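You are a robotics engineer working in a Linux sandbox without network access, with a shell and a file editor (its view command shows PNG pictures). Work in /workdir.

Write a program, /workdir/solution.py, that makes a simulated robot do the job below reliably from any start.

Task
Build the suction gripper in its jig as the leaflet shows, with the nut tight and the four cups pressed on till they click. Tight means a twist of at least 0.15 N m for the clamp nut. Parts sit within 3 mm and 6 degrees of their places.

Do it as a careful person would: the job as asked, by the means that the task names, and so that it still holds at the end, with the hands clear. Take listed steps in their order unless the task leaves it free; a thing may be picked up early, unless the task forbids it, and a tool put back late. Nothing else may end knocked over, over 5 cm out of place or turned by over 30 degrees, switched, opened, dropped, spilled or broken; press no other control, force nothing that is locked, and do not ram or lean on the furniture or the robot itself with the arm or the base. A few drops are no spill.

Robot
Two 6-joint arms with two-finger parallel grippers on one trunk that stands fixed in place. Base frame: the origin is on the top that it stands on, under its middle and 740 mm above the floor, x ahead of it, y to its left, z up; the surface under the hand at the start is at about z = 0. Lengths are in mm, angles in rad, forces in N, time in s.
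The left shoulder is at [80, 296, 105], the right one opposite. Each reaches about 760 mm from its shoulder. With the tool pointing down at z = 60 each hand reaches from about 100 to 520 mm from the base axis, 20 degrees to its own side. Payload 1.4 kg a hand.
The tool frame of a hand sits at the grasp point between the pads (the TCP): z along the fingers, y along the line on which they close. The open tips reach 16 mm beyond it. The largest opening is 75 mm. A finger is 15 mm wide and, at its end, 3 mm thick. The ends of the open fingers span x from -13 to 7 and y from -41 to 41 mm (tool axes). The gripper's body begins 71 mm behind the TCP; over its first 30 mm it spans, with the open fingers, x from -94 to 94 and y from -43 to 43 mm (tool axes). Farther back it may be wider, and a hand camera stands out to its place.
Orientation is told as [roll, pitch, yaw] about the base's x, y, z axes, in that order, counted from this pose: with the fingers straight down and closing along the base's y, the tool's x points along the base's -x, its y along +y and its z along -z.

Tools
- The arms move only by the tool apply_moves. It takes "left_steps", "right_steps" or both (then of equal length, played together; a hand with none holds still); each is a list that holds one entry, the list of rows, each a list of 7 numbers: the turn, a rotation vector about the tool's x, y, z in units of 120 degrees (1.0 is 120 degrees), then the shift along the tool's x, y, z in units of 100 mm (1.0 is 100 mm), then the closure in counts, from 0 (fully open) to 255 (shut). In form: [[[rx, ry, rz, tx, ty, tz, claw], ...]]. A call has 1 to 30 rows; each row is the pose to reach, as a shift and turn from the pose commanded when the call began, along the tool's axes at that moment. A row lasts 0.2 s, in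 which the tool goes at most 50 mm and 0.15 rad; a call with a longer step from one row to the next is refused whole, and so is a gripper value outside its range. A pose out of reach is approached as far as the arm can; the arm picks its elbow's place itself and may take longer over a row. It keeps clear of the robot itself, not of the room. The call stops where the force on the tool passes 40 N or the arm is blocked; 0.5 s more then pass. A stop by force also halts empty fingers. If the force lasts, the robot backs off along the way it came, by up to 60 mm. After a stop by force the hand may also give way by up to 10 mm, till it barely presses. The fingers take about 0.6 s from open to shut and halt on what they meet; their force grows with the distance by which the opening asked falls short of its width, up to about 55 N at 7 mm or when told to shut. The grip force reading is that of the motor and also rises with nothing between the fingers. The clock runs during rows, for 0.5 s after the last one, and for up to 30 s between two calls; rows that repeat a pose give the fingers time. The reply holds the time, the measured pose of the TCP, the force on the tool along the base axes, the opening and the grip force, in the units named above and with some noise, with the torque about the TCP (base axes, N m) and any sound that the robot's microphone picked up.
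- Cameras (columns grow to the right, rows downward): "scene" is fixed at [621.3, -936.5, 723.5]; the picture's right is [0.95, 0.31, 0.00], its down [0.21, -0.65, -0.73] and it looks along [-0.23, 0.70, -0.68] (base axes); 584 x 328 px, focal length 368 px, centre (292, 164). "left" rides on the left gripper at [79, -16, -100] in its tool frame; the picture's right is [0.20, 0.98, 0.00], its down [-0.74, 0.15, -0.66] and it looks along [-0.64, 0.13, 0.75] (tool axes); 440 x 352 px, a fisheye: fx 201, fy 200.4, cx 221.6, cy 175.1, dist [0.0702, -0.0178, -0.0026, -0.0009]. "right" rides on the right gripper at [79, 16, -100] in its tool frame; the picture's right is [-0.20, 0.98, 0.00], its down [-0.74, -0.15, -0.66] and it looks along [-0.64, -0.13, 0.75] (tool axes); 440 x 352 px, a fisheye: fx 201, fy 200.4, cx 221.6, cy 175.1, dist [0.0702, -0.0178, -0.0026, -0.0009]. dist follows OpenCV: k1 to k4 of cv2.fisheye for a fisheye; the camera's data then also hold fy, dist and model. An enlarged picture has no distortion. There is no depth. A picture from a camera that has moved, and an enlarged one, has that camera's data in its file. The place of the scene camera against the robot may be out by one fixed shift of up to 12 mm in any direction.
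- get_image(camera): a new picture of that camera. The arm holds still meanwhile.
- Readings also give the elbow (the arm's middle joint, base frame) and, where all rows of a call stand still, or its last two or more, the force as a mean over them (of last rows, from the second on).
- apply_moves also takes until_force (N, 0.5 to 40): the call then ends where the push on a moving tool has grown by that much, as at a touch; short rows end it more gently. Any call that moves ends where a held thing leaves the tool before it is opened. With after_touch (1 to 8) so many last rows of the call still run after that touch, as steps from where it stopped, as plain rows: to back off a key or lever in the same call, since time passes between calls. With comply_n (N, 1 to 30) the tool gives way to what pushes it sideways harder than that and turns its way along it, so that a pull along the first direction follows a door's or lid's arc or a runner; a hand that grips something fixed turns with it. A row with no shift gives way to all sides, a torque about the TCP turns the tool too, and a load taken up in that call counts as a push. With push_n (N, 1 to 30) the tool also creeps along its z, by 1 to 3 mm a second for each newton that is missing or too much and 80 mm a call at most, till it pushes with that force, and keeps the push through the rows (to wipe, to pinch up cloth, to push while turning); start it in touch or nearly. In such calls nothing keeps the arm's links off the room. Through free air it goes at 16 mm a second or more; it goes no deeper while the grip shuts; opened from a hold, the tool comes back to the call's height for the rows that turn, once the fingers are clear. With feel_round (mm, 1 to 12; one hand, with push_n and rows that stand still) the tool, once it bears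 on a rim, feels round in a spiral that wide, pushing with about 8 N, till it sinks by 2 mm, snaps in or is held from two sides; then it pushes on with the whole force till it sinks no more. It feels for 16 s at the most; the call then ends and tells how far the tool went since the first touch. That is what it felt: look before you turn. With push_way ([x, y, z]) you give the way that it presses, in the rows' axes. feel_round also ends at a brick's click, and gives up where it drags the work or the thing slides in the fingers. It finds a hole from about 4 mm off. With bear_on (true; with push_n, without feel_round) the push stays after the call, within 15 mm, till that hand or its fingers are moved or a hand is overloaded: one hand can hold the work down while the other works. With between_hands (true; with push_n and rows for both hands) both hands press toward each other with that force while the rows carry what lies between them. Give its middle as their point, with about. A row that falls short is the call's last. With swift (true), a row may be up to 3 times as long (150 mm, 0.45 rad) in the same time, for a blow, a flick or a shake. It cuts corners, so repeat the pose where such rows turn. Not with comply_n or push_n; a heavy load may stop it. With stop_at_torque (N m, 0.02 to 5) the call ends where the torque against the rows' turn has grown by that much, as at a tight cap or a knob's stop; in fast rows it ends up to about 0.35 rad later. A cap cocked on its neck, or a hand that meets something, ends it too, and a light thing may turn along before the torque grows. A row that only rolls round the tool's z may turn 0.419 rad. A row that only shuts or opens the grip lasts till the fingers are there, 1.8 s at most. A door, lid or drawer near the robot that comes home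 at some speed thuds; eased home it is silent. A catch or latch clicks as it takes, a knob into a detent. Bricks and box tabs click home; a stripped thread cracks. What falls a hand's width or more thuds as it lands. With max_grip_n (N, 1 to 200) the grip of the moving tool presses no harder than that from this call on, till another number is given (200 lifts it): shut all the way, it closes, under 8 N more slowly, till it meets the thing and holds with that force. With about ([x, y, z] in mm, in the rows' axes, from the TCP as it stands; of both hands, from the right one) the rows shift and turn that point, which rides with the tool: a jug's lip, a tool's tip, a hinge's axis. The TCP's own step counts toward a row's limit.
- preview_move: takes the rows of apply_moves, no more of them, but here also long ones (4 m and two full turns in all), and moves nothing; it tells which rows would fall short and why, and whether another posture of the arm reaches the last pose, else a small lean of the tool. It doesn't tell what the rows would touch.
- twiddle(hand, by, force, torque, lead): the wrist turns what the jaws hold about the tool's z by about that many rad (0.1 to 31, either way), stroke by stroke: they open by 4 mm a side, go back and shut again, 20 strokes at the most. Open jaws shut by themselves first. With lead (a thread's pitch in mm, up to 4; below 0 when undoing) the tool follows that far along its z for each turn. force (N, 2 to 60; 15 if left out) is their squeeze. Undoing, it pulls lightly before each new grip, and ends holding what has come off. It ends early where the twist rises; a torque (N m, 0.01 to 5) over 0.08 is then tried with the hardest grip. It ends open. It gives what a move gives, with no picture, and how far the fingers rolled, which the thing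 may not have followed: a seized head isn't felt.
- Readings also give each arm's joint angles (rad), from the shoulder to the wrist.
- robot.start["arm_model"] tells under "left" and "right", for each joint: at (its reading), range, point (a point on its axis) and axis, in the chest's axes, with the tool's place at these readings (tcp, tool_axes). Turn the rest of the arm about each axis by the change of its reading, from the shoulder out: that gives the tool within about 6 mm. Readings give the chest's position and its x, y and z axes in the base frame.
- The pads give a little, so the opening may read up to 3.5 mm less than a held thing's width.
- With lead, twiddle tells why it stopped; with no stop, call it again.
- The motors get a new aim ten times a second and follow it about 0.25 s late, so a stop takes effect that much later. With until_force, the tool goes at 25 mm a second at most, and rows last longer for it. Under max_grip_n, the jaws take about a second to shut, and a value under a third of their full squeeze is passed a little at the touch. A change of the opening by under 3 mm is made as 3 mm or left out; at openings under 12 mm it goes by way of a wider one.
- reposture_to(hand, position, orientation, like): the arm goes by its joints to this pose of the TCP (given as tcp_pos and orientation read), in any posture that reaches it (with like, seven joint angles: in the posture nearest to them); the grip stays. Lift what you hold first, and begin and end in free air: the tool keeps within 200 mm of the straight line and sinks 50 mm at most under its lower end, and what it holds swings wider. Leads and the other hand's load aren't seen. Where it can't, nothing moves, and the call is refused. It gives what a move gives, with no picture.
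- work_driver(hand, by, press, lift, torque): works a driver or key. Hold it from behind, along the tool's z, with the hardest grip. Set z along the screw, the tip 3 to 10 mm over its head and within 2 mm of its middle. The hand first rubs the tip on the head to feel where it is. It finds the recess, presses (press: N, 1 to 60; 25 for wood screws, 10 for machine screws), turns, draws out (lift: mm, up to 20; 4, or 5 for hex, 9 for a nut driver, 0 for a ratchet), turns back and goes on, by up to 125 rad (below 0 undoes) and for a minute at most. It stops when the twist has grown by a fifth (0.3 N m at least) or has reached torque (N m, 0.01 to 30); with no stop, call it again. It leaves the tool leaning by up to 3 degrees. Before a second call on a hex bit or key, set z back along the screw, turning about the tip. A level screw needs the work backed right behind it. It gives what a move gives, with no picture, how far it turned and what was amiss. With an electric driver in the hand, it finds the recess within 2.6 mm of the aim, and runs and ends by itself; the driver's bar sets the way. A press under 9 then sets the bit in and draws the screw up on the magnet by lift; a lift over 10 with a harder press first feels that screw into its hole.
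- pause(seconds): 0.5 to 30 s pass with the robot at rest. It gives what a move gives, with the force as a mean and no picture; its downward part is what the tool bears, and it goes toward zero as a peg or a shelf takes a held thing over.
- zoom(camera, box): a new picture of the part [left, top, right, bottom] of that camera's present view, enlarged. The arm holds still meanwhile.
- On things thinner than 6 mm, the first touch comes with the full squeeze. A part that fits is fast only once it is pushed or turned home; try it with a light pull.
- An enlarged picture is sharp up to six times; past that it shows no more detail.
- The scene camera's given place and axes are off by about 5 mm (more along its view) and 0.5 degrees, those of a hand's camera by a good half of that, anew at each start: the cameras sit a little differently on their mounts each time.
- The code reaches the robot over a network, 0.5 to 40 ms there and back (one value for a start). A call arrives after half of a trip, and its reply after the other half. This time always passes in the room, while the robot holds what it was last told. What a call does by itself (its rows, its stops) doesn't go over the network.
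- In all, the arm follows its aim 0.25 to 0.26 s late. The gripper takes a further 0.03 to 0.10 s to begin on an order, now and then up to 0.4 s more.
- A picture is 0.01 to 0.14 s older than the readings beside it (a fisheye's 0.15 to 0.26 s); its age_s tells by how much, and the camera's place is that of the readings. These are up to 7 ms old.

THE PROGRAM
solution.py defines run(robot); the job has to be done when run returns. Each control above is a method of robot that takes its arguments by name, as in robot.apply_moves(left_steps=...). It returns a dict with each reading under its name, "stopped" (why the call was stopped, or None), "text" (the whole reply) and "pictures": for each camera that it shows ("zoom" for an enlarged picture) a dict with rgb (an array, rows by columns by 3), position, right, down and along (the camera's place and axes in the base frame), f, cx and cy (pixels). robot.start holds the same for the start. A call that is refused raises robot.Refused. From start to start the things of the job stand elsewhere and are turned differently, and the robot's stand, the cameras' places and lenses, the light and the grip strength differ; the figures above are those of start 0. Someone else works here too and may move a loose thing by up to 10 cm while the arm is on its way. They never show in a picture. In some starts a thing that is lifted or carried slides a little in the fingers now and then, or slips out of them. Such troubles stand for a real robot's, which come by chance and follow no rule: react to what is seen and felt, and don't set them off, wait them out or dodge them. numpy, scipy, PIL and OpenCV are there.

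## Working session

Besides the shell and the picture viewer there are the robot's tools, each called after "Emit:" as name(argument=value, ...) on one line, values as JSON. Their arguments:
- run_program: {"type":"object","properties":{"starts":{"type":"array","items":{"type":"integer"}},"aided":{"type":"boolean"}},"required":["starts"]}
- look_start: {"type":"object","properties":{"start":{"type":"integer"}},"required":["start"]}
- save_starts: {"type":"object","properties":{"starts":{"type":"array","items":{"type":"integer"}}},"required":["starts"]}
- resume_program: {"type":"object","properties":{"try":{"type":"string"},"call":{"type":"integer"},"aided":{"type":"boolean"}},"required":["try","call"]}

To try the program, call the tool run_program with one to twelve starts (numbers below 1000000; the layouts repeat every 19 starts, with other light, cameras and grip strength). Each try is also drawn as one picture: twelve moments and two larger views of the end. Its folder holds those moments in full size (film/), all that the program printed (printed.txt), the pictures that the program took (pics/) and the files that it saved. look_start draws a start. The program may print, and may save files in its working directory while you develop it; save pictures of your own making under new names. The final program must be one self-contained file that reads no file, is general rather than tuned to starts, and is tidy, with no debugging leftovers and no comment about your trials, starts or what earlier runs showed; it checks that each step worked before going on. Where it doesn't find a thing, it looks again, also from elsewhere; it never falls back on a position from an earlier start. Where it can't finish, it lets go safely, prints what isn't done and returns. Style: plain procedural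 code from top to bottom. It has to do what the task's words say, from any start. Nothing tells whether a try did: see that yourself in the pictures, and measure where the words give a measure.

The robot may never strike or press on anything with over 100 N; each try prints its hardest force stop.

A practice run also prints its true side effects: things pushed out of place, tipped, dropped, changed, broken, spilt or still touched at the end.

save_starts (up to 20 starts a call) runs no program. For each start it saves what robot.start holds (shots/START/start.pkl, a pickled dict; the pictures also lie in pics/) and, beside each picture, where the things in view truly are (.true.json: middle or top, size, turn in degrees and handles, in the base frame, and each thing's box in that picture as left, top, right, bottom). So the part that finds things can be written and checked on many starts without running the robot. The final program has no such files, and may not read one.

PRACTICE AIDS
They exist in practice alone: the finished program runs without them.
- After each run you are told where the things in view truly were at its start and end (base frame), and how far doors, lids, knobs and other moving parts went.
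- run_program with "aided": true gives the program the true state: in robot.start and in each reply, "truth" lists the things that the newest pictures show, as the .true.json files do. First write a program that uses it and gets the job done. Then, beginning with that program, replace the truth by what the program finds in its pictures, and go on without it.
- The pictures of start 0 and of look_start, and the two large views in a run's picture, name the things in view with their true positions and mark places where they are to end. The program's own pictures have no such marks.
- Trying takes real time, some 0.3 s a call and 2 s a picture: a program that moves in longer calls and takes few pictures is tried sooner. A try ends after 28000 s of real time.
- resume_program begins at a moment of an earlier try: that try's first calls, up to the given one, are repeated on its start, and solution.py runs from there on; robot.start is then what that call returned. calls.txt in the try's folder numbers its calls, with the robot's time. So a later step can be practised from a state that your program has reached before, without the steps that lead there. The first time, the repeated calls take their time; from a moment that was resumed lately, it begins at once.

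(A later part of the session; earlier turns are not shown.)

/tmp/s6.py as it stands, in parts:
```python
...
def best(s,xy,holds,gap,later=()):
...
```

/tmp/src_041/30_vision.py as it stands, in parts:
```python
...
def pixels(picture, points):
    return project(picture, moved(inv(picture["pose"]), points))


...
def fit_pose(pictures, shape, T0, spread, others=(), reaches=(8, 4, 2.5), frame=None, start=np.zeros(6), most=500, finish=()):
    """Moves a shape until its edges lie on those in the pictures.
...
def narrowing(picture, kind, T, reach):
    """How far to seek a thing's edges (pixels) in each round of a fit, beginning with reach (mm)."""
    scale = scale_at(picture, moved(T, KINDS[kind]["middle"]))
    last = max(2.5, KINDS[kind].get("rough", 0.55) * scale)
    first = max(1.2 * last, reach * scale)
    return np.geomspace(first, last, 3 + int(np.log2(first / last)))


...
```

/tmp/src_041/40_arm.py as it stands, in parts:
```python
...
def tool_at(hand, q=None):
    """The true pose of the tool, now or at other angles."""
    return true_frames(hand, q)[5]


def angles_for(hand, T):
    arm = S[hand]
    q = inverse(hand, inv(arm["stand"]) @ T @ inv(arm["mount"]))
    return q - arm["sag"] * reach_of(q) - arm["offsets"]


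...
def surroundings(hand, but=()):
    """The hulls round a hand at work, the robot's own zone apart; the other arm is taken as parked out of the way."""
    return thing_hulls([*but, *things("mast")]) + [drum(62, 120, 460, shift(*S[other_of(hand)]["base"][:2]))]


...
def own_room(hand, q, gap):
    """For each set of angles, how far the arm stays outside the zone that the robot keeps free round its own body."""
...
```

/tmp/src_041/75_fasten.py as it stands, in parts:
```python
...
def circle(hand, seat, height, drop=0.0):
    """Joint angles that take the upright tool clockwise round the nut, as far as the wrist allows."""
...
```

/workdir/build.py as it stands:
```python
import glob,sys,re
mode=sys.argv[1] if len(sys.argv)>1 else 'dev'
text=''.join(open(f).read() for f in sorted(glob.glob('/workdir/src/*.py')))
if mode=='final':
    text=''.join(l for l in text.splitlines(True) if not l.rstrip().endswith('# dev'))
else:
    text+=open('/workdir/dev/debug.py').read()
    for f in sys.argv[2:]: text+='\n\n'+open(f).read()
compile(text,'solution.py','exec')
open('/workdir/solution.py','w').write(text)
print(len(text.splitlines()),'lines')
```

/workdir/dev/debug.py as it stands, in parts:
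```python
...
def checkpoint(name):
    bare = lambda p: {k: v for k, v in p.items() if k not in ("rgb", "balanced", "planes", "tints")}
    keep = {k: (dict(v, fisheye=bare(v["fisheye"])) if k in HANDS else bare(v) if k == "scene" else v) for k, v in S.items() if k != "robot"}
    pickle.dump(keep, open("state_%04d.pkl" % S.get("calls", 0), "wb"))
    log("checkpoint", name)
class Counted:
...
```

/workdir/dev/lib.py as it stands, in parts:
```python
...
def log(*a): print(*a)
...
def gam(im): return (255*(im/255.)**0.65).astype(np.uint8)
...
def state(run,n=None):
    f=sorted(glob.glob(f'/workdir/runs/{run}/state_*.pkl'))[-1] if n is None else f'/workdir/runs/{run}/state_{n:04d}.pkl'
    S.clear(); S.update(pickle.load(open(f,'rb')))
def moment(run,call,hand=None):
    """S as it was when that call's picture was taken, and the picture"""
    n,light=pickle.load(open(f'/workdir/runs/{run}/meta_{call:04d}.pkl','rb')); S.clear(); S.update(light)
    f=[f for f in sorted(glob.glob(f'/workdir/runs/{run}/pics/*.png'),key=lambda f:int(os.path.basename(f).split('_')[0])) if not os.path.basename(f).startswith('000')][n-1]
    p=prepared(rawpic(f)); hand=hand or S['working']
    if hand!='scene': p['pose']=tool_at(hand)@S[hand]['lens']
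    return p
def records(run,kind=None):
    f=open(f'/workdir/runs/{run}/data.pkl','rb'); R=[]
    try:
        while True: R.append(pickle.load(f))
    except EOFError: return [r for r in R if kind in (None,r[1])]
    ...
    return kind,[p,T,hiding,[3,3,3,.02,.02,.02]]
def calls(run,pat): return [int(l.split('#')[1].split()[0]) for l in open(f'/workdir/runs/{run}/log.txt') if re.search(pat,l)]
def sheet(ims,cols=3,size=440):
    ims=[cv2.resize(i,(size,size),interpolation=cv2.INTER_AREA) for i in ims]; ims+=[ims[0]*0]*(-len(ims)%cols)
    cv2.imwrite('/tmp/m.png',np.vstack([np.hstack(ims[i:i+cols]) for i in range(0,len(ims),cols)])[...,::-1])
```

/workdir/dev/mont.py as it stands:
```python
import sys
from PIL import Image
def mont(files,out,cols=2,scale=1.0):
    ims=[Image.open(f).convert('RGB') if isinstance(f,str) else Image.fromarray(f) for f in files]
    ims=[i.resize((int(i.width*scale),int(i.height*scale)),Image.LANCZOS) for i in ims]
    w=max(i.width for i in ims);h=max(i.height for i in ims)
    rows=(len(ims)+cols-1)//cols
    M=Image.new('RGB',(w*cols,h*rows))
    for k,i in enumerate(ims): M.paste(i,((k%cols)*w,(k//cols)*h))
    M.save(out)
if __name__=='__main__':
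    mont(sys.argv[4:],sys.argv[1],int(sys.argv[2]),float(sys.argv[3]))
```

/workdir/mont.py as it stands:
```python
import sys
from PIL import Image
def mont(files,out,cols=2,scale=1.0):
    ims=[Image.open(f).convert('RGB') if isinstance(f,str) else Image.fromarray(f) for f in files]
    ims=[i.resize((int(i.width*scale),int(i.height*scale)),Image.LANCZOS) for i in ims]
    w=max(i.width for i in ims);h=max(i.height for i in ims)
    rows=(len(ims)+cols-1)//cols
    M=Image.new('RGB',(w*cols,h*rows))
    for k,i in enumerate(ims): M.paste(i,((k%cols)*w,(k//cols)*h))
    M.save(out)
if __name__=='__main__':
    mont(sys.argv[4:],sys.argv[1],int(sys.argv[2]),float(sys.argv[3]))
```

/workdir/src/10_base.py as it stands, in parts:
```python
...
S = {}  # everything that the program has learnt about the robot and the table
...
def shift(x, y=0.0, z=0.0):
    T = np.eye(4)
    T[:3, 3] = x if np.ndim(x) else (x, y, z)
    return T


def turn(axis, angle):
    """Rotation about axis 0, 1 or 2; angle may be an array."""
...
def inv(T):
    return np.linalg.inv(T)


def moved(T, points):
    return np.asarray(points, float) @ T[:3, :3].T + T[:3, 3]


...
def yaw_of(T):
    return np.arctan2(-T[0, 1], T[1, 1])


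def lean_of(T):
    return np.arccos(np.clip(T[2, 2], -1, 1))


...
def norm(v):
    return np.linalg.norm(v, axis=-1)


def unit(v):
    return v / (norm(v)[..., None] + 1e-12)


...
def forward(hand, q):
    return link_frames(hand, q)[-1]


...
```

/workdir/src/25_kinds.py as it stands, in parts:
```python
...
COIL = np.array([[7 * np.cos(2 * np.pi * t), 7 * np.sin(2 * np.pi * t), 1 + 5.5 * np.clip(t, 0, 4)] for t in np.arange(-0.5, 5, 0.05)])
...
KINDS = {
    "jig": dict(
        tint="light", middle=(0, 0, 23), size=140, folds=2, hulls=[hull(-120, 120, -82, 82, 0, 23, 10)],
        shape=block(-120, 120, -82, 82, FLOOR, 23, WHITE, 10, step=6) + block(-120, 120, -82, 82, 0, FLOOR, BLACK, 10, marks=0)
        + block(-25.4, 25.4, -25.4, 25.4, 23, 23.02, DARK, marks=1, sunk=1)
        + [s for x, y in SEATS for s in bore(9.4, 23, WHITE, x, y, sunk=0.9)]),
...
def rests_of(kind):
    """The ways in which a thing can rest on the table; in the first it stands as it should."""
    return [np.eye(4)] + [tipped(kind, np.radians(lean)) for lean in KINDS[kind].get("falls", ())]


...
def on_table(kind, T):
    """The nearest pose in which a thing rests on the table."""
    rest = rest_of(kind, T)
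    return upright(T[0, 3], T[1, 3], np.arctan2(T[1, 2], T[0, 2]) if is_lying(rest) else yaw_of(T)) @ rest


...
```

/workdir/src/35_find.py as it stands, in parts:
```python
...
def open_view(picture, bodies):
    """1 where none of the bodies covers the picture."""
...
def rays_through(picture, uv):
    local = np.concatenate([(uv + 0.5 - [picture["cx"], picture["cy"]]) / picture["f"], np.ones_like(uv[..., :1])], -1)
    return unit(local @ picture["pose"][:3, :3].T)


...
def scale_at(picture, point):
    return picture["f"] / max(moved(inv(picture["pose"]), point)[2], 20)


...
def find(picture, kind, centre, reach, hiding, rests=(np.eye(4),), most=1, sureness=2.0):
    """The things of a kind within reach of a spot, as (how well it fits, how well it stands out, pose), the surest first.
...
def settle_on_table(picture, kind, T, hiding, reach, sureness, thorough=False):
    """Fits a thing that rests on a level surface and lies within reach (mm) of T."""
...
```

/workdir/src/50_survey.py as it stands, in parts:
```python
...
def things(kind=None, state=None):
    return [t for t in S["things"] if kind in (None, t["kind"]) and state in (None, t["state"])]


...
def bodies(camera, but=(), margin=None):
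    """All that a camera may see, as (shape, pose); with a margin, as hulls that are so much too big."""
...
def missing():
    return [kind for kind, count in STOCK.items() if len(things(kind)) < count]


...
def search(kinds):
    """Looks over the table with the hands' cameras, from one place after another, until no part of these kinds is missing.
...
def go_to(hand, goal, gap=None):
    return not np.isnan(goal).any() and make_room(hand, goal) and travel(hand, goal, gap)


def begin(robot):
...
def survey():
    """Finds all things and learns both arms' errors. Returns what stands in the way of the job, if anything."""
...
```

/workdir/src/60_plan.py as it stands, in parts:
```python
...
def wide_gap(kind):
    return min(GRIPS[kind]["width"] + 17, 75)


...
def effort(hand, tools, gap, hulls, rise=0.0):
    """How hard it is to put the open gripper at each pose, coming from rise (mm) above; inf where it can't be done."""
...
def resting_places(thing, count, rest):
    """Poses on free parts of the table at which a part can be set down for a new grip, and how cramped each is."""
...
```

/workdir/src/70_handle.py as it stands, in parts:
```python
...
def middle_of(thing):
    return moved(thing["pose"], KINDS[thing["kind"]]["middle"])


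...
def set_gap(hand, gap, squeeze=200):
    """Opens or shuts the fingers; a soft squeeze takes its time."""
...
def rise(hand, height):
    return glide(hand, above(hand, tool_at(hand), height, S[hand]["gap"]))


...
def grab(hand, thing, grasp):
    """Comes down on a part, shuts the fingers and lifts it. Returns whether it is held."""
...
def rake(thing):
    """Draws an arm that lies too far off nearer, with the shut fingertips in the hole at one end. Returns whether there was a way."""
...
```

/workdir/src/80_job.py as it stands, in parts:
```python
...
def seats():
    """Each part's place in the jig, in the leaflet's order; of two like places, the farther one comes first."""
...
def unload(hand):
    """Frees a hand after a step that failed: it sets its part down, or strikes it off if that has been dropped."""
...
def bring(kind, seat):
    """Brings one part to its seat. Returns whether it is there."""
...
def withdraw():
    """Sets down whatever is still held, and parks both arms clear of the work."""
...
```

```bash
cd /workdir; cat > dev/t_drop.py <<'EOF'
real_plan = plan
def drop(kind, seat, rng):
    for thing in sorted(things(kind, "loose"), key=lambda thing: norm(thing["pose"][:2, 3] - S[S["main"]]["base"][:2])):
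        step = real_plan(thing, seat)
        if step and approach(step[0], thing, step[1], wide_gap(kind)) and grab(step[0], thing, step[1]):
            hand = step[0]; arm = S[hand]
            places, tight = resting_places(thing, 200, np.eye(4))
            for place in places[np.argsort(tight + rng.uniform(0, .05, len(tight)))]:
                T = shift(0, 0, rng.uniform(50, 100)) @ place @ turn(1, rng.uniform(0.5, 1.3)) @ inv(arm["grip"])
                if effort(hand, T, 75, surroundings(hand)) < 4 and go_to(hand, angles_for(hand, T)):
                    break
            log("DROP", kind, (tool_at(hand) @ arm["grip"])[:3, 3])
            set_gap(hand, 75); set_gap(hand, 0)
            unload(hand)
            return True
def run(robot):
    global plan
    robot = Counted(robot)
    begin(robot)
    print(survey())
    rng = np.random.default_rng(int(abs(robot.start["left_tcp_pos"][0]) * 10))
    def stop(thing, seat):
        fallen = [t for t in things(thing["kind"], "loose") if lean_of(t["pose"]) > 0.1]
        if not fallen and S.get("checked"):
            raise Stop
        S["checked"] = not fallen
        if not fallen:
            t = things(thing["kind"], "loose")[-1]; step = real_plan(t, seat)
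            if step: approach(step[0], t, step[1], wide_gap(t["kind"])); rise(step[0], 50)
            return stop(thing, seat) if thing["kind"] not in missing() else None
        return real_plan(thing, seat) if thing is fallen[0] else None
    for kind in list(rng.permutation(["hub", "stem", "spring", "cup", "nut"])):
        kind = str(kind); seat = [s for k, s in seats() if k == kind][0]
        plan = real_plan
        checkpoint("drop " + kind)
        if drop(kind, seat, rng):
            search([kind])
            plan, S["checked"] = stop, False
            try:
                if kind not in missing(): bring(kind, seat)
                log("RECOVERY FAILED", kind); print(kind, "failed")
            except Stop:
                log("RECOVERED", kind); print(kind, "ok")
    withdraw()
EOF
python3 build.py dev dev/t_drop.py; cat > dev/t_rake.py <<'EOF'
exec(open('/workdir/dev/lib.py').read())
for run,pat in (('041_start206','checkpoint before 6'),):
    state(run,calls(run,pat)[0]); th=things('short arm')[0]; S['handled']=True
    approach=lambda *a: True
    glide=sink=follow=rise=review=lambda *a,**k: True
    settle=lambda *a,**k: 0
    for i in range(3):
        t0=time.time(); print(rake(th), th['pose'][:3,3], np.degrees(yaw_of(th['pose'])), time.time()-t0)
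        if plan(th,[s for k,s in seats() if k=='short arm'][0]): break
EOF
python3 dev/t_rake.py
```

```text
2295 lines
rake [0.   3.32 1.03 0.8 ] 2.043645173018712 75.65640499452093
   raked [-295.15  472.33   52.87] [ 0.4 -0.3  0.4]
True [ 631.88 -588.76    0.  ] 99.202359347382 6.7331976890563965
plan short arm [ 631.88 -588.76] right cost 8.2 tilt 45 to [143.66 164.06]
```

Emit:
run_program(starts=[209,210,211,213])

```text
start 209: the program ran to its end; ended at 836 s after 422 calls; force stops 0; side effects: none; picture: runs/042_start209/film.png
truly, at the start (base frame, mm): square hub middle [162.0, -117.0, 35.0], turned -34.0 degrees; long arm middle [363.0, -3.0, 8.0], turned -36.0 degrees; short arm middle [590.0, -234.0, 11.0], turned 49.0 degrees; vacuum ejector middle [471.0, -349.0, 11.0], turned 50.0 degrees; cup stem middle [56.0, 81.0, 36.0], turned -105.0 degrees; coil spring middle [485.0, -137.0, 12.0], turned 60.0 degrees; cup stem middle [537.0, -258.0, 36.0], turned 105.0 degrees; coil spring middle [167.0, -193.0, 12.0], turned -180.0 degrees; cup stem middle [377.0, 142.0, 36.0], turned -15.0 degrees; coil spring middle [94.0, -60.0, 12.0], turned -48.0 degrees; cup stem middle [166.0, 111.0, 36.0], turned -2.0 degrees; coil spring middle [224.0, 133.0, 12.0], turned 84.0 degrees; clamp nut middle [606.0, -361.0, 9.0], turned 109.0 degrees; suction cup middle [680.0, -397.0, 16.0], turned -111.0 degrees; suction cup middle [493.0, -555.0, 16.0], turned 179.0 degrees; suction cup middle [705.0, -495.0, 16.0], turned -164.0 degrees
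truly, at the end (base frame, mm): square hub middle [347.0, -404.0, 35.0], turned 119.0 degrees; long arm middle [363.0, -3.0, 8.0], turned -36.0 degrees; short arm middle [590.0, -234.0, 11.0], turned 49.0 degrees; vacuum ejector middle [471.0, -349.0, 11.0], turned 50.0 degrees; cup stem middle [186.0, -438.0, 36.0], turned 9.0 degrees; coil spring middle [485.0, -137.0, 12.0], turned 60.0 degrees; cup stem middle [537.0, -258.0, 36.0], turned 105.0 degrees; coil spring middle [98.0, 144.0, 12.0], turned -88.0 degrees; cup stem middle [377.0, 142.0, 36.0], turned -15.0 degrees; coil spring middle [94.0, -60.0, 12.0], turned -48.0 degrees; cup stem middle [166.0, 111.0, 36.0], turned -2.0 degrees; coil spring middle [224.0, 133.0, 12.0], turned 84.0 degrees; clamp nut middle [261.0, -309.0, 9.0], turned 18.0 degrees; suction cup middle [680.0, -397.0, 16.0], turned -111.0 degrees; suction cup middle [493.0, -555.0, 16.0], turned 179.0 degrees; suction cup middle [705.0, -495.0, 16.0], turned -164.0 degrees
None
stem ok
nut ok
hub ok
cup ok
spring ok

start 210: the program ran to its end; ended at 604 s after 308 calls; force stops 0; side effects: none; picture: runs/042_start210/film.png
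truly, at the start (base frame, mm): square hub middle [433.0, 12.0, 35.0], turned -41.0 degrees; long arm middle [233.0, 181.0, 8.0], turned 146.0 degrees; short arm middle [542.0, -113.0, 11.0], turned 57.0 degrees; vacuum ejector middle [495.0, -273.0, 11.0], turned 164.0 degrees; cup stem middle [32.0, 177.0, 36.0], turned -116.0 degrees; coil spring middle [121.0, -147.0, 12.0], turned -56.0 degrees; cup stem middle [43.0, 82.0, 36.0], turned -29.0 degrees; coil spring middle [113.0, -42.0, 12.0], turned -71.0 degrees; cup stem middle [238.0, 70.0, 36.0], turned 1.0 degrees; coil spring middle [74.0, 43.0, 12.0], turned 64.0 degrees; cup stem middle [398.0, 115.0, 36.0], turned 178.0 degrees; coil spring middle [-21.0, 82.0, 12.0], turned -82.0 degrees; clamp nut middle [648.0, -466.0, 9.0], turned -66.0 degrees; suction cup middle [604.0, -246.0, 16.0], turned -30.0 degrees; suction cup middle [403.0, -358.0, 16.0], turned 66.0 degrees; suction cup middle [574.0, -420.0, 16.0], turned 55.0 degrees
truly, at the end (base frame, mm): square hub middle [217.0, -355.0, 35.0], turned -142.0 degrees; long arm middle [233.0, 181.0, 8.0], turned 146.0 degrees; short arm middle [542.0, -113.0, 11.0], turned 57.0 degrees; vacuum ejector middle [495.0, -273.0, 11.0], turned 164.0 degrees; cup stem middle [32.0, 177.0, 36.0], turned -116.0 degrees; coil spring middle [426.0, -526.0, 12.0], turned -88.0 degrees; cup stem middle [146.0, 168.0, 36.0], turned -104.0 degrees; coil spring middle [113.0, -42.0, 12.0], turned -71.0 degrees; cup stem middle [238.0, 70.0, 36.0], turned 1.0 degrees; coil spring middle [74.0, 43.0, 12.0], turned 64.0 degrees; cup stem middle [398.0, 115.0, 36.0], turned 178.0 degrees; coil spring middle [-21.0, 82.0, 12.0], turned -82.0 degrees; clamp nut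 middle [704.0, -497.0, 9.0], turned -55.0 degrees; suction cup middle [604.0, -246.0, 16.0], turned -30.0 degrees; suction cup middle [334.0, -368.0, 16.0], turned -8.0 degrees; suction cup middle [574.0, -420.0, 16.0], turned 55.0 degrees
None
stem ok
hub ok
cup ok
spring ok

start 211: the program ran to its end; ended at 830 s after 404 calls; force stops 0; side effects: none; picture: runs/042_start211/film.png
truly, at the start (base frame, mm): square hub middle [137.0, 34.0, 35.0], turned 156.0 degrees; long arm middle [360.0, -17.0, 8.0], turned 129.0 degrees; short arm middle [587.0, -213.0, 11.0], turned 38.0 degrees; vacuum ejector middle [548.0, -635.0, 11.0], turned -54.0 degrees; cup stem middle [234.0, -120.0, 36.0], turned -99.0 degrees; coil spring middle [186.0, 186.0, 12.0], turned -145.0 degrees; cup stem middle [188.0, -40.0, 36.0], turned -26.0 degrees; coil spring middle [248.0, 89.0, 12.0], turned -150.0 degrees; cup stem middle [95.0, -150.0, 36.0], turned -8.0 degrees; coil spring middle [236.0, -66.0, 12.0], turned 47.0 degrees; cup stem middle [180.0, -229.0, 36.0], turned 63.0 degrees; coil spring middle [76.0, 90.0, 12.0], turned -106.0 degrees; clamp nut middle [608.0, -439.0, 9.0], turned 77.0 degrees; suction cup middle [415.0, -458.0, 16.0], turned -145.0 degrees; suction cup middle [482.0, -150.0, 16.0], turned -51.0 degrees; suction cup middle [588.0, -307.0, 16.0], turned -113.0 degrees
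truly, at the end (base frame, mm): square hub middle [505.0, -412.0, 35.0], turned -178.0 degrees; long arm middle [360.0, -17.0, 8.0], turned 129.0 degrees; short arm middle [587.0, -213.0, 11.0], turned 38.0 degrees; vacuum ejector middle [548.0, -635.0, 11.0], turned -54.0 degrees; cup stem middle [234.0, -120.0, 36.0], turned -99.0 degrees; coil spring middle [186.0, 186.0, 12.0], turned -145.0 degrees; cup stem middle [188.0, -40.0, 36.0], turned -26.0 degrees; coil spring middle [248.0, 89.0, 12.0], turned -150.0 degrees; cup stem middle [95.0, -150.0, 36.0], turned -8.0 degrees; coil spring middle [233.0, -312.0, 8.0], turned -127.0 degrees; cup stem middle [212.0, -423.0, 36.0], turned -106.0 degrees; coil spring middle [447.0, -497.0, 12.0], turned 29.0 degrees; clamp nut middle [207.0, -193.0, 9.0], turned -179.0 degrees; suction cup middle [177.0, 61.0, 16.0], turned 56.0 degrees; suction cup middle [482.0, -150.0, 16.0], turned -51.0 degrees; suction cup middle [588.0, -307.0, 16.0], turned -113.0 degrees
None
stem ok
hub ok
cup ok
spring ok
nut ok

start 213: the program ran to its end; ended at 882 s after 385 calls; force stops 0; side effects: none; picture: runs/042_start213/film.png
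truly, at the start (base frame, mm): square hub middle [207.0, -14.0, 35.0], turned -18.0 degrees; long arm middle [367.0, 0.0, 8.0], turned -51.0 degrees; short arm middle [611.0, -218.0, 11.0], turned 56.0 degrees; vacuum ejector middle [553.0, -327.0, 11.0], turned 161.0 degrees; cup stem middle [387.0, 156.0, 36.0], turned 168.0 degrees; coil spring middle [286.0, -314.0, 12.0], turned -10.0 degrees; cup stem middle [256.0, -85.0, 36.0], turned -116.0 degrees; coil spring middle [409.0, 101.0, 12.0], turned 137.0 degrees; cup stem middle [218.0, -230.0, 36.0], turned 39.0 degrees; coil spring middle [219.0, 103.0, 12.0], turned 113.0 degrees; cup stem middle [312.0, 197.0, 36.0], turned 163.0 degrees; coil spring middle [256.0, 200.0, 12.0], turned 92.0 degrees; clamp nut middle [480.0, -132.0, 9.0], turned 106.0 degrees; suction cup middle [514.0, -420.0, 16.0], turned -167.0 degrees; suction cup middle [450.0, -497.0, 16.0], turned -125.0 degrees; suction cup middle [517.0, -611.0, 16.0], turned -155.0 degrees
truly, at the end (base frame, mm): square hub middle [176.0, 173.0, 35.0], turned -15.0 degrees; long arm middle [367.0, 0.0, 8.0], turned -51.0 degrees; short arm middle [611.0, -218.0, 11.0], turned 56.0 degrees; vacuum ejector middle [553.0, -327.0, 11.0], turned 161.0 degrees; cup stem middle [387.0, 156.0, 36.0], turned 168.0 degrees; coil spring middle [437.0, -420.0, 12.0], turned 177.0 degrees; cup stem middle [256.0, -85.0, 36.0], turned -116.0 degrees; coil spring middle [409.0, 101.0, 12.0], turned 137.0 degrees; cup stem middle [197.0, 82.0, 8.0], turned -171.0 degrees; coil spring middle [219.0, 103.0, 12.0], turned 113.0 degrees; cup stem middle [312.0, 197.0, 36.0], turned 163.0 degrees; coil spring middle [256.0, 200.0, 12.0], turned 92.0 degrees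; clamp nut middle [117.0, -102.0, 9.0], turned -72.0 degrees; suction cup middle [514.0, -420.0, 16.0], turned -167.0 degrees; suction cup middle [200.0, -403.0, 16.0], turned 73.0 degrees; suction cup middle [517.0, -611.0, 16.0], turned -155.0 degrees
None
stem failed
spring ok
cup ok
hub ok
nut ok
```

```bash
cd /workdir; for d in runs/042*; do echo "== $d"; grep -E "DROP|FALLEN|RECOVER|FORGET|add (hub|stem|nut|cup|spring)|NOT HELD|SECOND|NOT THERE|UNLOAD|RESYNC|no way|SLID|search" $d/log.txt | awk '/DROP/{s=1} s' | grep -v UNLOAD | sed 's/  */ /g; s/\[ /[/g; s/^ //' | cut -d' ' -f3- | sed 's/\.[0-9]*//g' | cut -c1-100 | awk '/search/{n++; next} {if(n) printf "(%d searches) ",n; n=0; print}' ; done
```

```text
== runs/042_start209
#138 DROP stem [264 -546 67]
#141 FORGET stem [223 -545 122]
(1 searches) #145 add stem [238 -529 11] 107
#145 plan stem [238 -529] right cost 7 tilt 26 to [171 -449] FALLEN 96 -> 17
#169 RECOVERED stem
#182 DROP nut [195 11 59 ]
#185 FORGET nut [151 36 109]
(1 searches) #190 add nut [347 106 14] -136
#190 plan nut [347 106] right cost 2 tilt 48 to [248 -318] FALLEN 90 -> 6
#215 RECOVERED nut
#227 DROP hub [310 -425 61]
#230 FORGET hub [291 -449 132]
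(1 searches) #234 add hub [333 -411 0 ] 29
#239 RECOVERED hub
#255 DROP cup [183 -41 71]
#258 FORGET cup [163 -55 123]
(1 searches) #262 add cup [126 -67 30 ] 6e-06
#262 plan cup [126 -67] right cost 2 tilt 34 to [416 -504 ] FALLEN 180 -> 97
#283 plan cup [416 -504] right cost 4 tilt 7 to [228 -491] FALLEN 79 -> 79
#305 plan cup [228 -492] right cost 1 tilt 37 to [434 -478] FALLEN 79 -> 0
#334 RECOVERED cup
#346 DROP spring [346 -538 85]
#349 FORGET spring [336 -530 148]
(2 searches) #359 add spring [365 -559 7] 136
#359 plan spring [365 -559] right cost 5 tilt 40 to [164 -112] FALLEN 90 -> 11
#365 SECOND LOOK FAILED spring
#366 plan spring [430 -594] right cost 6 tilt 40 to [62 -129] FALLEN 90 -> 11
#370 plan spring [369 -566] right cost 7 tilt 36 to [189 -92] FALLEN 90 -> 11
#376 SECOND LOOK FAILED spring
#377 plan spring [427 -588] right cost 10 tilt 36 to [234 -453] FALLEN 90 -> 17
#381 plan spring [349 -542] right cost 11 tilt 20 to [208 -497] FALLEN 90 -> 90
#397 plan spring [208 -498] right cost 6 tilt 24 to [81 139] FALLEN 90 -> 11
#420 RECOVERED spring
== runs/042_start210
#90 DROP stem [258 -369 83 ]
#93 FORGET stem [255 -396 153]
(1 searches) #97 add stem [267 -340 11] 75
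#97 plan stem [267 -340] right cost 6 tilt 18 to [146 173] FALLEN 96 -> 17
#113 SLID stem 0 0 [-1 -0 0 0 3 -0]
#124 RECOVERED stem
#134 DROP hub [227 -371 63]
#137 FORGET hub [246 -397 137]
(3 searches) #148 add hub [211 -351 0 ] 38
#153 RECOVERED hub
#159 SECOND LOOK FAILED nut
#176 DROP cup [434 -383 67]
#179 FORGET cup [429 -331 110]
(1 searches) #183 add cup [430 -323 30 ] -4e-06
#183 plan cup [430 -323] right cost 2 tilt 46 to [313 -291] FALLEN 180 -> 97
#205 plan cup [313 -290] right cost 2 tilt 49 to [332 -372] FALLEN 79 -> 0
#232 RECOVERED cup
#244 DROP spring [76 -123 62]
#247 FORGET spring [82 -137 125]
(1 searches) #253 add spring [18 -54 7] -35
#253 plan spring [18 -54] left cost 5 tilt 28 to [200 -158] FALLEN 90 -> 11
#260 plan spring [23 -59] right cost 13 tilt 28 to [386 -547] FALLEN 90 -> 90
#281 plan spring [385 -549] right cost 4 tilt 28 to [424 -527] FALLEN 90 -> 11
#295 SLID spring 0 0 [-0 -0 -0 -0 -0 -0]
#307 RECOVERED spring
== runs/042_start211
#111 DROP stem [241 -8 47]
#114 FORGET stem [262 -52 110]
(1 searches) #118 add stem [262 -50 11] -66
#118 plan stem [262 -50] right cost 9 tilt 26 to [216 -434] FALLEN 96 -> 17
#145 RECOVERED stem
#157 DROP hub [504 -409 63]
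#160 FORGET hub [502 -351 124]
(1 searches) #164 add hub [505 -422 0 ] 1
#169 RECOVERED hub
#184 DROP cup [378 -538 76]
#187 FORGET cup [398 -505 125]
(1 searches) #191 add cup [445 -627 9] -51
#191 plan cup [445 -627] right cost 4 tilt 19 to [264 -481] FALLEN 67 -> 67
#212 plan cup [263 -480] right cost 0 tilt 29 to [180 51] FALLEN 67 -> 0
#240 RECOVERED cup
#247 SECOND LOOK FAILED spring
#262 DROP spring [306 -523 55]
#265 FORGET spring [295 -508 119]
(1 searches) #269 add spring [296 -504 7] -38
#269 plan spring [225 -78] right cost 7 tilt 20 to [450 -503] FALLEN 90 -> 17
#275 SECOND LOOK FAILED spring
#276 plan spring [229 -72] left cost 8 tilt 20 to [247 -275] FALLEN 90 -> 17
#281 plan spring [229 -64 ] right cost 11 tilt 24 to [315 -373] FALLEN 90 -> 90
#301 plan spring [314 -372] right cost 5 tilt 28 to [462 -542] FALLEN 90 -> 11
#304 plan spring [322 -359] right cost 7 tilt 28 to [487 -552] FALLEN 90 -> 6
#307 plan spring [325 -368] right cost 11 tilt 36 to [232 -325] FALLEN 90 -> 11
#319 SLID spring 0 0 [0 0 1 -0 -0 -0]
#324 plan spring [296 -504] right cost 4 tilt 24 to [487 -518] FALLEN 90 -> 11
#330 SECOND LOOK FAILED spring
#331 plan spring [292 -502] right cost 5 tilt 24 to [474 -502] FALLEN 90 -> 17
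#334 plan spring [297 -501] right cost 6 tilt 20 to [457 -510] FALLEN 90 -> 17
#348 SLID spring 0 0 [0 0 -6 0 -1 0]
#360 RECOVERED spring
#373 DROP nut [126 -93 72]
#376 FORGET nut [117 -88 115]
(1 searches) #380 add nut [194 -199 14] -3
#380 plan nut [194 -199] right cost 7 tilt 16 to [325 -398 ] FALLEN 90 -> 90
#384 plan nut [211 -203] left cost 2 tilt 27 to [236 144] FALLEN 37 -> 0
#393 SECOND LOOK FAILED nut
#403 RECOVERED nut
== runs/042_start213
#105 DROP stem [112 84 48]
#108 FORGET stem [170 74 109]
(1 searches) #112 add stem [163 84 11] -11
#112 plan stem [163 84] left cost inf tilt 154 to [80 -108] FALLEN 96 -> 96
#112 RECOVERY FAILED stem
#124 DROP spring [231 -465 83 ]
#127 FORGET spring [230 -410 147]
(1 searches) #131 add spring [236 -424 7] 101
#131 plan spring [236 -424] right cost 6 tilt 28 to [441 -426] FALLEN 90 -> 11
#157 RECOVERED spring
#173 DROP cup [368 -466 87]
#176 FORGET cup [340 -429 128]
(1 searches) #181 add cup [418 -476 30 ] 4e-06
#181 plan cup [418 -476] right cost 2 tilt 46 to [234 -407] FALLEN 180 -> 97
#202 plan cup [235 -407] right cost 4 tilt 7 to [376 -515] FALLEN 79 -> 79
#206 plan cup [238 -419] right cost 2 tilt 41 to [289 -401] FALLEN 67 -> 0
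#208 RESYNC None [3 -8 -32 9 -19 -13]
#210 plan cup [238 -419] right cost 4 tilt 41 to [253 -398] FALLEN 67 -> 0
#211 RESYNC None [3 -11 -29 8 -20 -14]
#213 plan cup [238 -419] right cost 3 tilt 33 to [262 -369] FALLEN 67 -> 0
#218 RESYNC None [-0 -38 -199 238 -0 -5]
#220 RESYNC None [-1 -36 -237 278 -6 -7]
#222 RESYNC None [-4 -53 -255 300 -10 -13]
#224 RESYNC None [-5 -53 -255 300 -11 -16]
#226 RESYNC None [-5 -53 -255 300 -12 -19]
#227 NOT THERE
#228 plan cup [239 -420] right cost 4 tilt 41 to [300 -438] FALLEN 67 -> 0
#229 RESYNC None [-14 3 -23 34 -18 -12]
#231 plan cup [239 -420] right cost 5 tilt 45 to [286 -450] FALLEN 67 -> 0
#232 RESYNC None [-43 78 -72 57 -54 -18]
#234 plan cup [239 -420] right cost 6 tilt 45 to [222 -389] FALLEN 67 -> 0
#235 RESYNC None [-42 68 -71 57 -52 -19]
#237 plan cup [239 -420] right cost 5 tilt 37 to [243 -412] FALLEN 67 -> 0
#242 RESYNC None [1 -18 -256 272 3 -3]
#245 RESYNC None [-2 -34 -313 341 -6 -20]
#247 RESYNC None [-0 -34 -313 341 -1 -23]
#249 RESYNC None [1 -34 -313 341 1 -23]
#251 RESYNC None [2 -34 -313 341 3 -23]
#252 NOT THERE
#253 plan cup [239 -420] right cost 7 tilt 37 to [256 -469] FALLEN 67 -> 0
#258 RESYNC None [-1 -10 -274 287 1 -0]
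#261 RESYNC None [-1 -24 -332 352 1 -19]
#263 RESYNC None [-7 -24 -332 353 1 -20]
#265 RESYNC None [-13 -25 -330 351 2 -20]
#267 RESYNC None [-12 -24 -330 351 6 -17]
#268 NOT THERE
#269 plan cup [239 -419] right cost 9 tilt 21 to [196 -404] FALLEN 67 -> 6
#276 RESYNC None [2 2 9 -3 4 3]
#278 RESYNC None [6 -0 18 -5 -0 5 ]
#279 RESYNC None [8 -0 25 -7 -1 8 ]
#297 RECOVERED cup
#310 DROP hub [256 -480 47]
#313 FORGET hub [164 -543 108 ]
(3 searches) #321 add hub [241 -484 24 ] -130
#321 plan hub [241 -484] right cost 1 tilt 28 to [179 165] FALLEN 90 -> 0
#351 RECOVERED hub
#367 DROP nut [127 -104 49]
#370 FORGET nut [100 -80 110]
(1 searches) #374 add nut [116 -106 0 ] 1e-06
#381 RECOVERED nut
```

```bash
cd /workdir; R=042; awk '{n=substr($3,2)+0} n>=241&&n<=284' runs/042_start211/log.txt | sed 's/  */ /g; s/\[ /[/g; s/^ //' | cut -d' ' -f3- | grep -v "relocate \(stem\|hub\|long\|cup\)\|settle\|leaflet\|checkpoint" | cut -c1-140 | head -60; cd runs/042_start211; python3 ../../dev/mont.py /tmp/m.png 5 0.55 $(ls v02{4,7,8}*spring*.jpg | head -15)
```

```text
#242 relocate spring 0.36 0.44 [-0.86 -1.8 0.54] 1.043 209
#243 relocate spring 0.34 0.78 [1.04 0.3 -1.99] 0.287 1294
#243 measure spring 0.81 [0.46 -0.4 1.58] z -0.17 0
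#246 relocate spring 0.38 0.3 [-0.8 10.5 -0.4] -2.819 1042
#246 stock right spring [(0.7, 0.52, 225, -80, 93), (0.64, 0.45, 261, -42, 91)]
#247 close-up spring [(0.63, 90), (0.63, 93)] [225.3 -78.9]
#247 lost spring [array([-12.33, -2.11])]
#247 measure spring 0.43 [-0.08 -0.03 -0.04] z 7.71 90
#247 SECOND LOOK FAILED spring
#248 plan spring [76.86 79.9 ] right cost 0.2 tilt 12 to None
#251 relocate spring 0.38 0.49 [1.11 1.51 -2.47] -0.179 196
#252 relocate spring 0.4 1.17 [-0.12 -1.11 0.63] -2.636 1174
#252 measure spring 0.87 [0.05 0.4 0.58] z -0.21 0
#255 relocate spring 0.43 1.26 [-0.42 -0.5 0.38] -1.382 984
#255 measure spring 0.85 [0.07 1.03 -0.53] z -0.36 0
#255 second [-0.35 0.53 -0.15 0. ]
#259 closed 14.5 [0.88 0.89 2.43 2.29 10.49 0.77] [0.93 -0. 2.64 -0.09 12.13 -0.42]
#262 DROP spring [306.13 -523.84 55.03]
#264 UNLOAD spring 0.0
#265 FORGET spring [295.44 -508.92 119.53]
#268 search right [315.58 -496.9 15. ] 104 84 ['spring']
#268 stock right spring [(0.51, 0.44, 313, -500, 89), (0.23, 0.37, 391, -445, 90), (0.16, 0.26, 405, -344, 91), (0.07, 0.31, 512, -460, 90)]
#269 close-up spring [(0.71, 89), (1.09, 92)] [296.87 -504.29]
#269 add spring [296.87 -504.29 7.75] -38.37571102003416
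#269 plan spring [225.3 -78.9] right cost 7.7 tilt 20 to [450.74 -503.05] FALLEN 90 -> 17
#271 relocate spring 0.49 0.73 [4.61 -1.97 1.14] -2.759 207
#272 relocate spring 0.51 0.79 [-9.63 1.57 -0.97] -0.225 1165
#272 measure spring 0.24 [-0.22 -0.44 -0.18] z 7.74 90
#275 relocate spring 0.5 0.75 [8.76 6.93 -0.63] 2.806 1017
#275 measure spring 0.26 [0.01 0.68 0.5 ] z 7.79 90
#275 SECOND LOOK FAILED spring
#276 plan spring [229.03 -72.38] left cost 8.1 tilt 20 to [247.42 -275.39] FALLEN 90 -> 17
#280 relocate spring 0.46 0.7 [-6.42 -6.92 0.28] 2.978 210
#281 relocate spring 0.49 0.84 [6.47 14.5 1.13] -0.616 1170
#281 measure spring 0.33 [-0.62 0.68 -0.96] z 7.75 90
#281 plan spring [229.08 -64.8 ] right cost 11.6 tilt 24 to [315.16 -373.27] FALLEN 90 -> 90
```

View /tmp/m.png

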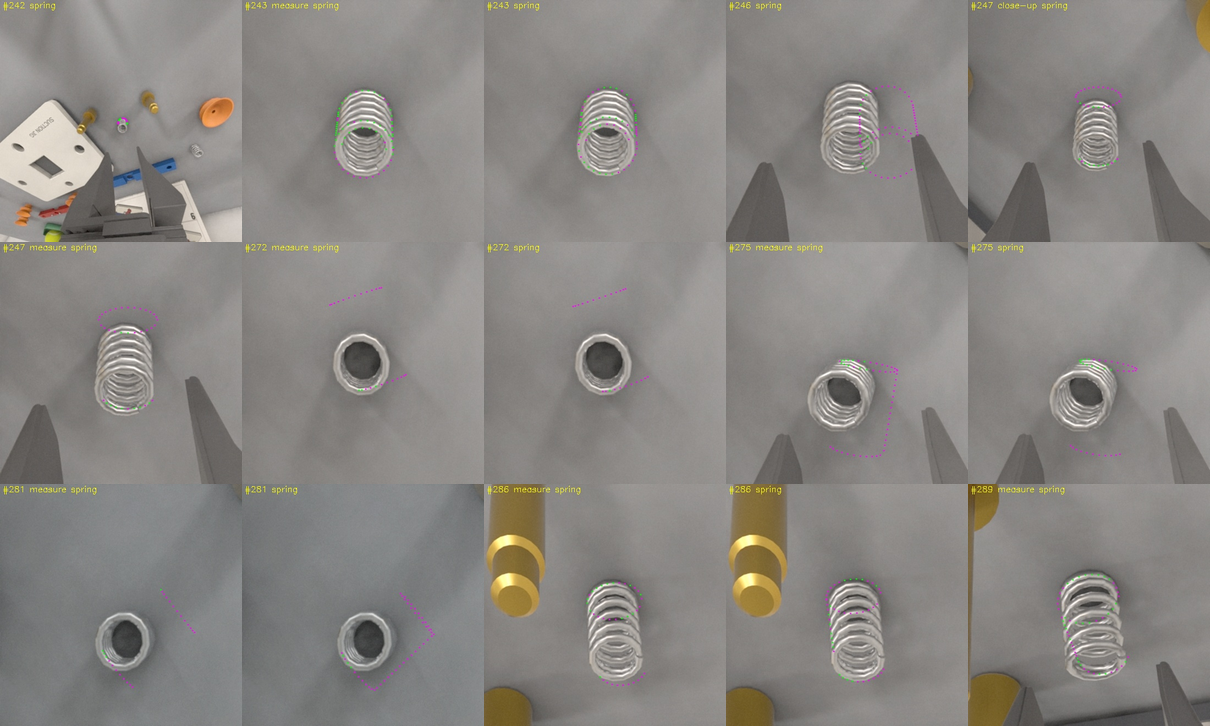

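```bash
cd /workdir; cat > dev/t_spring.py <<'EOF'
exec(open('/workdir/dev/lib.py').read())
def ncc(picture,T,others):
    middle=moved(T,[0,0,12]); px=scale_at(picture,middle); blur=max(0.5*px,0.5)
    light=np.log(picture["planes"][...,0]+4)
    dog=lambda im: cv2.GaussianBlur(im,(0,0),blur)-cv2.GaussianBlur(im,(0,0),3*blur)
    ridges=np.tanh(dog(light)/0.08)
    drawn=np.zeros(light.shape,np.uint8); gleam=0.3*unit(unit(picture['pose'][:3,3]-middle)+[0,0,1])
    cv2.polylines(drawn,[(16*pixels(picture,moved(T,COIL)+gleam)).astype(np.int32)],False,255,max(1,round(1.7*px)),cv2.LINE_AA,4)
    model=np.tanh(dog(np.float32(drawn)/255)/0.15)
    near=np.zeros(light.shape,np.uint8); cv2.circle(near,tuple(pixels(picture,middle).astype(int).tolist()),int(22*px),1,-1)
    w=(near>0)&(cv2.erode(open_view(picture,others),np.ones((int(5*px)|1,)*2))>0)
    return np.corrcoef(model[w],ridges[w])[0,1]
ims=[]
for run in sys.argv[1:]:
    cs=[c for c,l in ((int(l.split('#')[1].split()[0]),l) for l in open(f'/workdir/runs/{run}/log.txt')) if 'relocate spring' in l and int(l.split()[-1])>600]
    for c in cs[::2][:8]:
        p=moment(run,c); hand=S['working']; axis=rays_through(p,np.array(p['size'])/2.)
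        th=min(things('spring','loose'),key=lambda t:-unit(middle_of(t)-p['pose'][:3,3])@axis); hiding=bodies(hand,but=[th]); row=[]; best=None
        for rest in rests_of('spring'):
            f=find(p,'spring',middle_of(th)[:2],25,bodies(hand,[th],margin=2),[rest])
            if not f: row.append('   -            '); continue
            T,sh=settle_on_table(p,'spring',on_table('spring',f[0][2]),hiding,2.7,1.0,True)
            P,so,_,_=fit_pose([p],KINDS['spring']['shape'],T,[2,2,.7,.004,.004,.05],hiding,[],shift(moved(T,[0,0,12])),finish=narrowing(p,'spring',T,1.6))
            n=ncc(p,T,hiding); row.append('%.2f %.2f %.2f |'%(sh,so,n))
            if best is None or n>best[0]: best=n,T
        print(run[-3:],c,*row)
        if best:
            im=gam(p['rgb']).copy(); cv2.polylines(im,[(16*pixels(p,moved(best[1],COIL))).astype(np.int32)],False,(255,0,0),1,cv2.LINE_AA,4)
            r=int(scale_at(p,best[1][:3,3])*24); im=cv2.resize(cv2.getRectSubPix(im,(2*r,2*r),tuple(map(float,pixels(p,middle_of(th))))),(200,200)); cv2.putText(im,str(c),(4,14),0,.5,(255,255,0)); ims.append(im)
sheet(ims,8,160)
EOF
time python3 dev/t_spring.py 042_start209 042_start210 042_start211 042_start213
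```

```text
209 337 1.44 0.79 0.60 | 0.62 0.28 0.22 |
209 362 0.66 0.30 0.22 | 1.39 0.74 0.33 |
209 373 0.91 0.29 0.24 | 1.53 0.75 0.41 |
209 381 0.72 0.48 0.17 | 1.49 0.67 0.31 |
209 400 0.16 0.40 0.03 | 0.70 0.16 0.08 |
210 235 1.32 0.59 0.54 | 0.68 0.50 0.17 |
210 260 0.20 0.58 0.01 | 1.16 0.57 0.28 |
210 269 0.84 0.45 0.30 | 0.77 0.36 0.14 |
210 288 0.15 0.56 -0.02 | 1.61 0.64 0.56 |
210 306 1.17 0.71 0.59 | 0.95 0.42 0.24 |
211 243 0.76 0.89 0.64 | 0.92 0.35 0.26 |
211 252 1.19 0.88 0.68 | 0.83 0.55 0.19 |
211 272 0.14 0.65 0.34 | 0.94 0.23 0.24 |
211 281 0.24 0.85 0.44 | 0.93 0.21 0.24 |
211 289 1.30 0.70 0.64 | 1.16 0.76 0.45 |
211 307 0.35 0.62 0.38 | 0.80 0.26 0.16 |
211 327 0.24 0.60 0.06 | 0.83 0.30 0.16 |
211 334 0.22 0.54 0.06 | 1.31 0.43 0.27 |
213 115 1.10 0.73 0.66 | 1.10 0.48 0.22 |
213 134 0.26 0.31 -0.03 | 1.46 0.58 0.41 |
213 153 1.23 0.79 0.63 | 0.72 0.38 0.25 |
real	0m37.556s
user	0m35.892s
sys	0m3.108s
```

View /tmp/m.png

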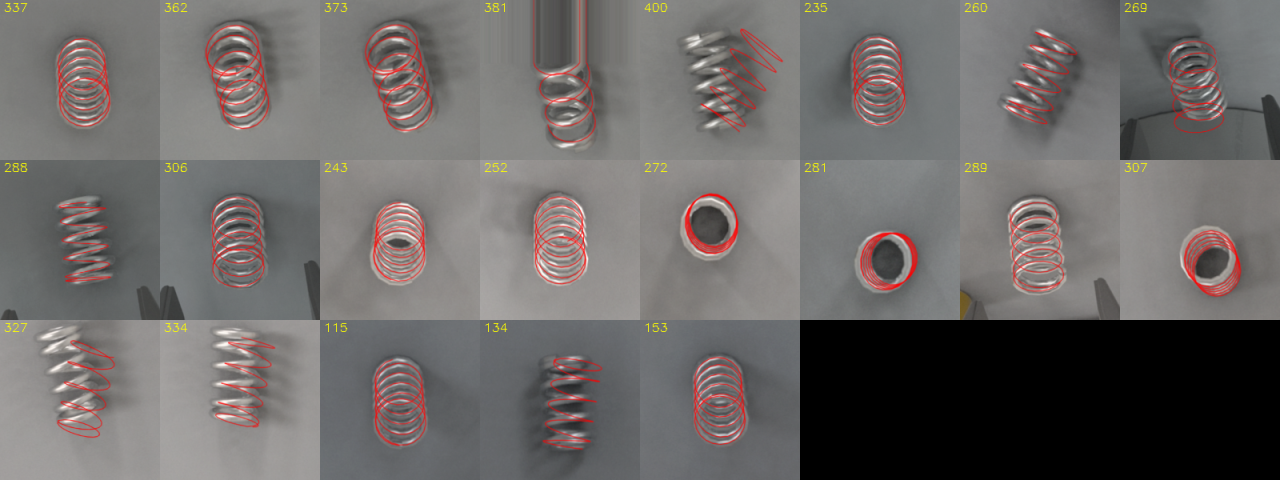

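```bash
cd /workdir; awk '{n=substr($3,2)+0} n>=359&&n<=381' runs/042_start209/log.txt | sed 's/  */ /g; s/\[ /[/g; s/^ //' | cut -d' ' -f3- | grep "spring" | cut -c1-120 | head -30;  awk '{n=substr($3,2)+0} n>=206&&n<=219' runs/042_start213/log.txt | grep HEARD | cut -c1-330 | head -4; python3 - <<'EOF'
exec(open('/workdir/dev/lib.py').read())
run='042_start213'; state(run)
for r in records(run,'send'):
    if r[0] in (207,208,210,211,217,218,241,242,257,258,275,276): print(r[0],r[3][-1],r[4],own_room('right',np.array([r[3][-1],r[4]]),57), forward('right',r[4])[:3,3])
EOF
cd runs/042_start209; python3 ../../dev/mont.py /tmp/m.png 5 0.5 $(ls v03{6,7}*spring*.jpg | head -10)
```

```text
#359 close-up spring [(1.38, 87), (1.33, 88)] [365.28 -559.45]
#359 add spring [365.28 -559.45 7.75] 136.74729957397304
#359 plan spring [365.28 -559.45] right cost 5.9 tilt 40 to [164.3 -112.56] FALLEN 90 -> 11
#361 relocate spring 0.44 1.03 [1.02 -1.64 -0.29] 3.078 182
#362 relocate spring 0.42 1.39 [0.8 -1.2 -1.25] 3.125 984
#362 measure spring 0.59 [-0.42 0.38 1.52] z 7.73 90
#365 relocate spring 0.47 0.73 [63.87 -32.01 2.57] 0.149 1093
#365 measure spring 0.2 [0.37 0.75 -1.09] z 7.69 90
#365 SECOND LOOK FAILED spring
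#366 plan spring [430.97 -594.31] right cost 6.9 tilt 40 to [62.74 -129.32] FALLEN 90 -> 11
#368 relocate spring 0.03 0.08 [-21.7 15.69 -0.84] 0.278 135
#368 stock right spring [(1.46, 0.62, 366, -562, 87), (0.85, 0.46, 355, -565, 89)]
#369 close-up spring [(1.1, 89), (0.98, 88)] [368. -560.29]
#369 lost spring [array([-62.97, 34.02])]
#370 relocate spring 0.38 0.85 [1.27 -6.35 -0.04] -0.224 592
#370 measure spring 0.0 [-0.06 0.14 0.04] z 7.75 90
#370 plan spring [369.27 -566.63] right cost 7.8 tilt 36 to [189.16 -92.15] FALLEN 90 -> 11
#372 relocate spring 0.41 1.04 [-3.48 6.33 -0.37] -3.057 185
#373 relocate spring 0.44 1.66 [1.1 0.09 -1.02] -3.054 921
#373 measure spring 0.67 [0.36 -0.01 1.32] z 7.64 89
#376 relocate spring 0.51 0.75 [60.13 -28.46 -0.08] 0.208 1095
#376 measure spring 0.09 [-0.09 0.09 0.28] z 7.84 90
#376 SECOND LOOK FAILED spring
#377 plan spring [427.38 -588.67] right cost 10.8 tilt 36 to [234.91 -453.24] FALLEN 90 -> 17
#379 relocate spring 0.02 0.07 [8.86 13.39 -0.11] -2.79 178
#379 stock right spring [(0.75, 0.47, 351, -561, 90)]
#380 close-up spring [(0.85, 91), (1.42, 95)] [348.27 -543.16]
#380 lost spring [array([-79.12, 45.52])]
#381 relocate spring 0.55 1.39 [1.49 -0.9 -1.47] 3.119 676
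#381 measure spring 0.73 [-0.16 1.73 1.45] z 7.73 90
 488  419 #208 HEARD right hand out of reach, approached as far as the arm can: row 18 (row 18: the arm would meet the robot's body; short by 16.0 mm and 0.035 rad)
 509  433 #211 HEARD right hand out of reach, approached as far as the arm can: row 1 (row 1: the arm would meet the robot's body; short by 11.0 mm and 0.035 rad)
 544  455 #218 HEARD right hand out of reach, approached as far as the arm can: row 2 (row 2: the arm would meet the robot's body; short by 10.0 mm and 0.0 rad)
207 [ 0.1  -1.12  2.09  1.12 -0.34 -0.73] [ 0.06 -1.12  2.08  1.16 -0.37 -0.76] [22. 22.] [ 194.41 -259.53  257.7 ]
208 [-0.41 -0.83  2.49  0.81  0.21  0.2 ] [-0.41 -0.84  2.46  0.82  0.19  0.18] [7.15 5.65] [ 227.1  -398.49  118.5 ]
211 [-0.41 -0.83  2.49  0.81  0.21  0.2 ] [-0.41 -0.84  2.46  0.82  0.19  0.18] [7.15 5.52] [ 226.81 -398.37  118.  ]
217 [-0.45 -0.67  2.39  0.89  0.16  0.19] [-0.46 -0.68  2.4   0.89  0.16  0.19] [8.82 6.95] [ 222.32 -400.69  104.79]
218 [-0.45 -0.65  2.68  0.57  0.16  0.19] [-0.46 -0.69  2.49  0.81  0.16  0.19] [21.17  5.54] [ 221.71 -399.92   84.1 ]
241 [-0.44 -0.75  2.44  0.85  0.19  0.2 ] [-0.43 -0.75  2.45  0.84  0.19  0.2 ] [4.43 3.86] [ 223.1  -401.26  105.53]
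242 [-0.44 -0.73  2.74  0.53  0.19  0.2 ] [-0.43 -0.75  2.48  0.81  0.19  0.2 ] [18.8   7.39] [ 223.98 -401.81   96.8 ]
257 [-0.42 -0.76  2.45  0.86  0.19  0.21] [-0.43 -0.76  2.44  0.86  0.19  0.21] [1.81 3.06] [ 221.99 -399.1   108.69]
258 [-0.42 -0.75  2.74  0.56  0.19  0.21] [-0.43 -0.77  2.46  0.84  0.19  0.21] [15.86  2.12] [ 220.31 -398.21  101.71]
275 [-0.49 -0.43  2.57  0.67  0.09  0.18] [-0.49 -0.42  2.57  0.67  0.1   0.18] [22. 22.] [ 220.9  -395.9    21.89]
276 [-0.5  -0.45  2.56  0.68  0.09  0.17] [-0.5  -0.45  2.57  0.68  0.09  0.18] [22. 22.] [ 219.51 -395.42   25.4 ]
```

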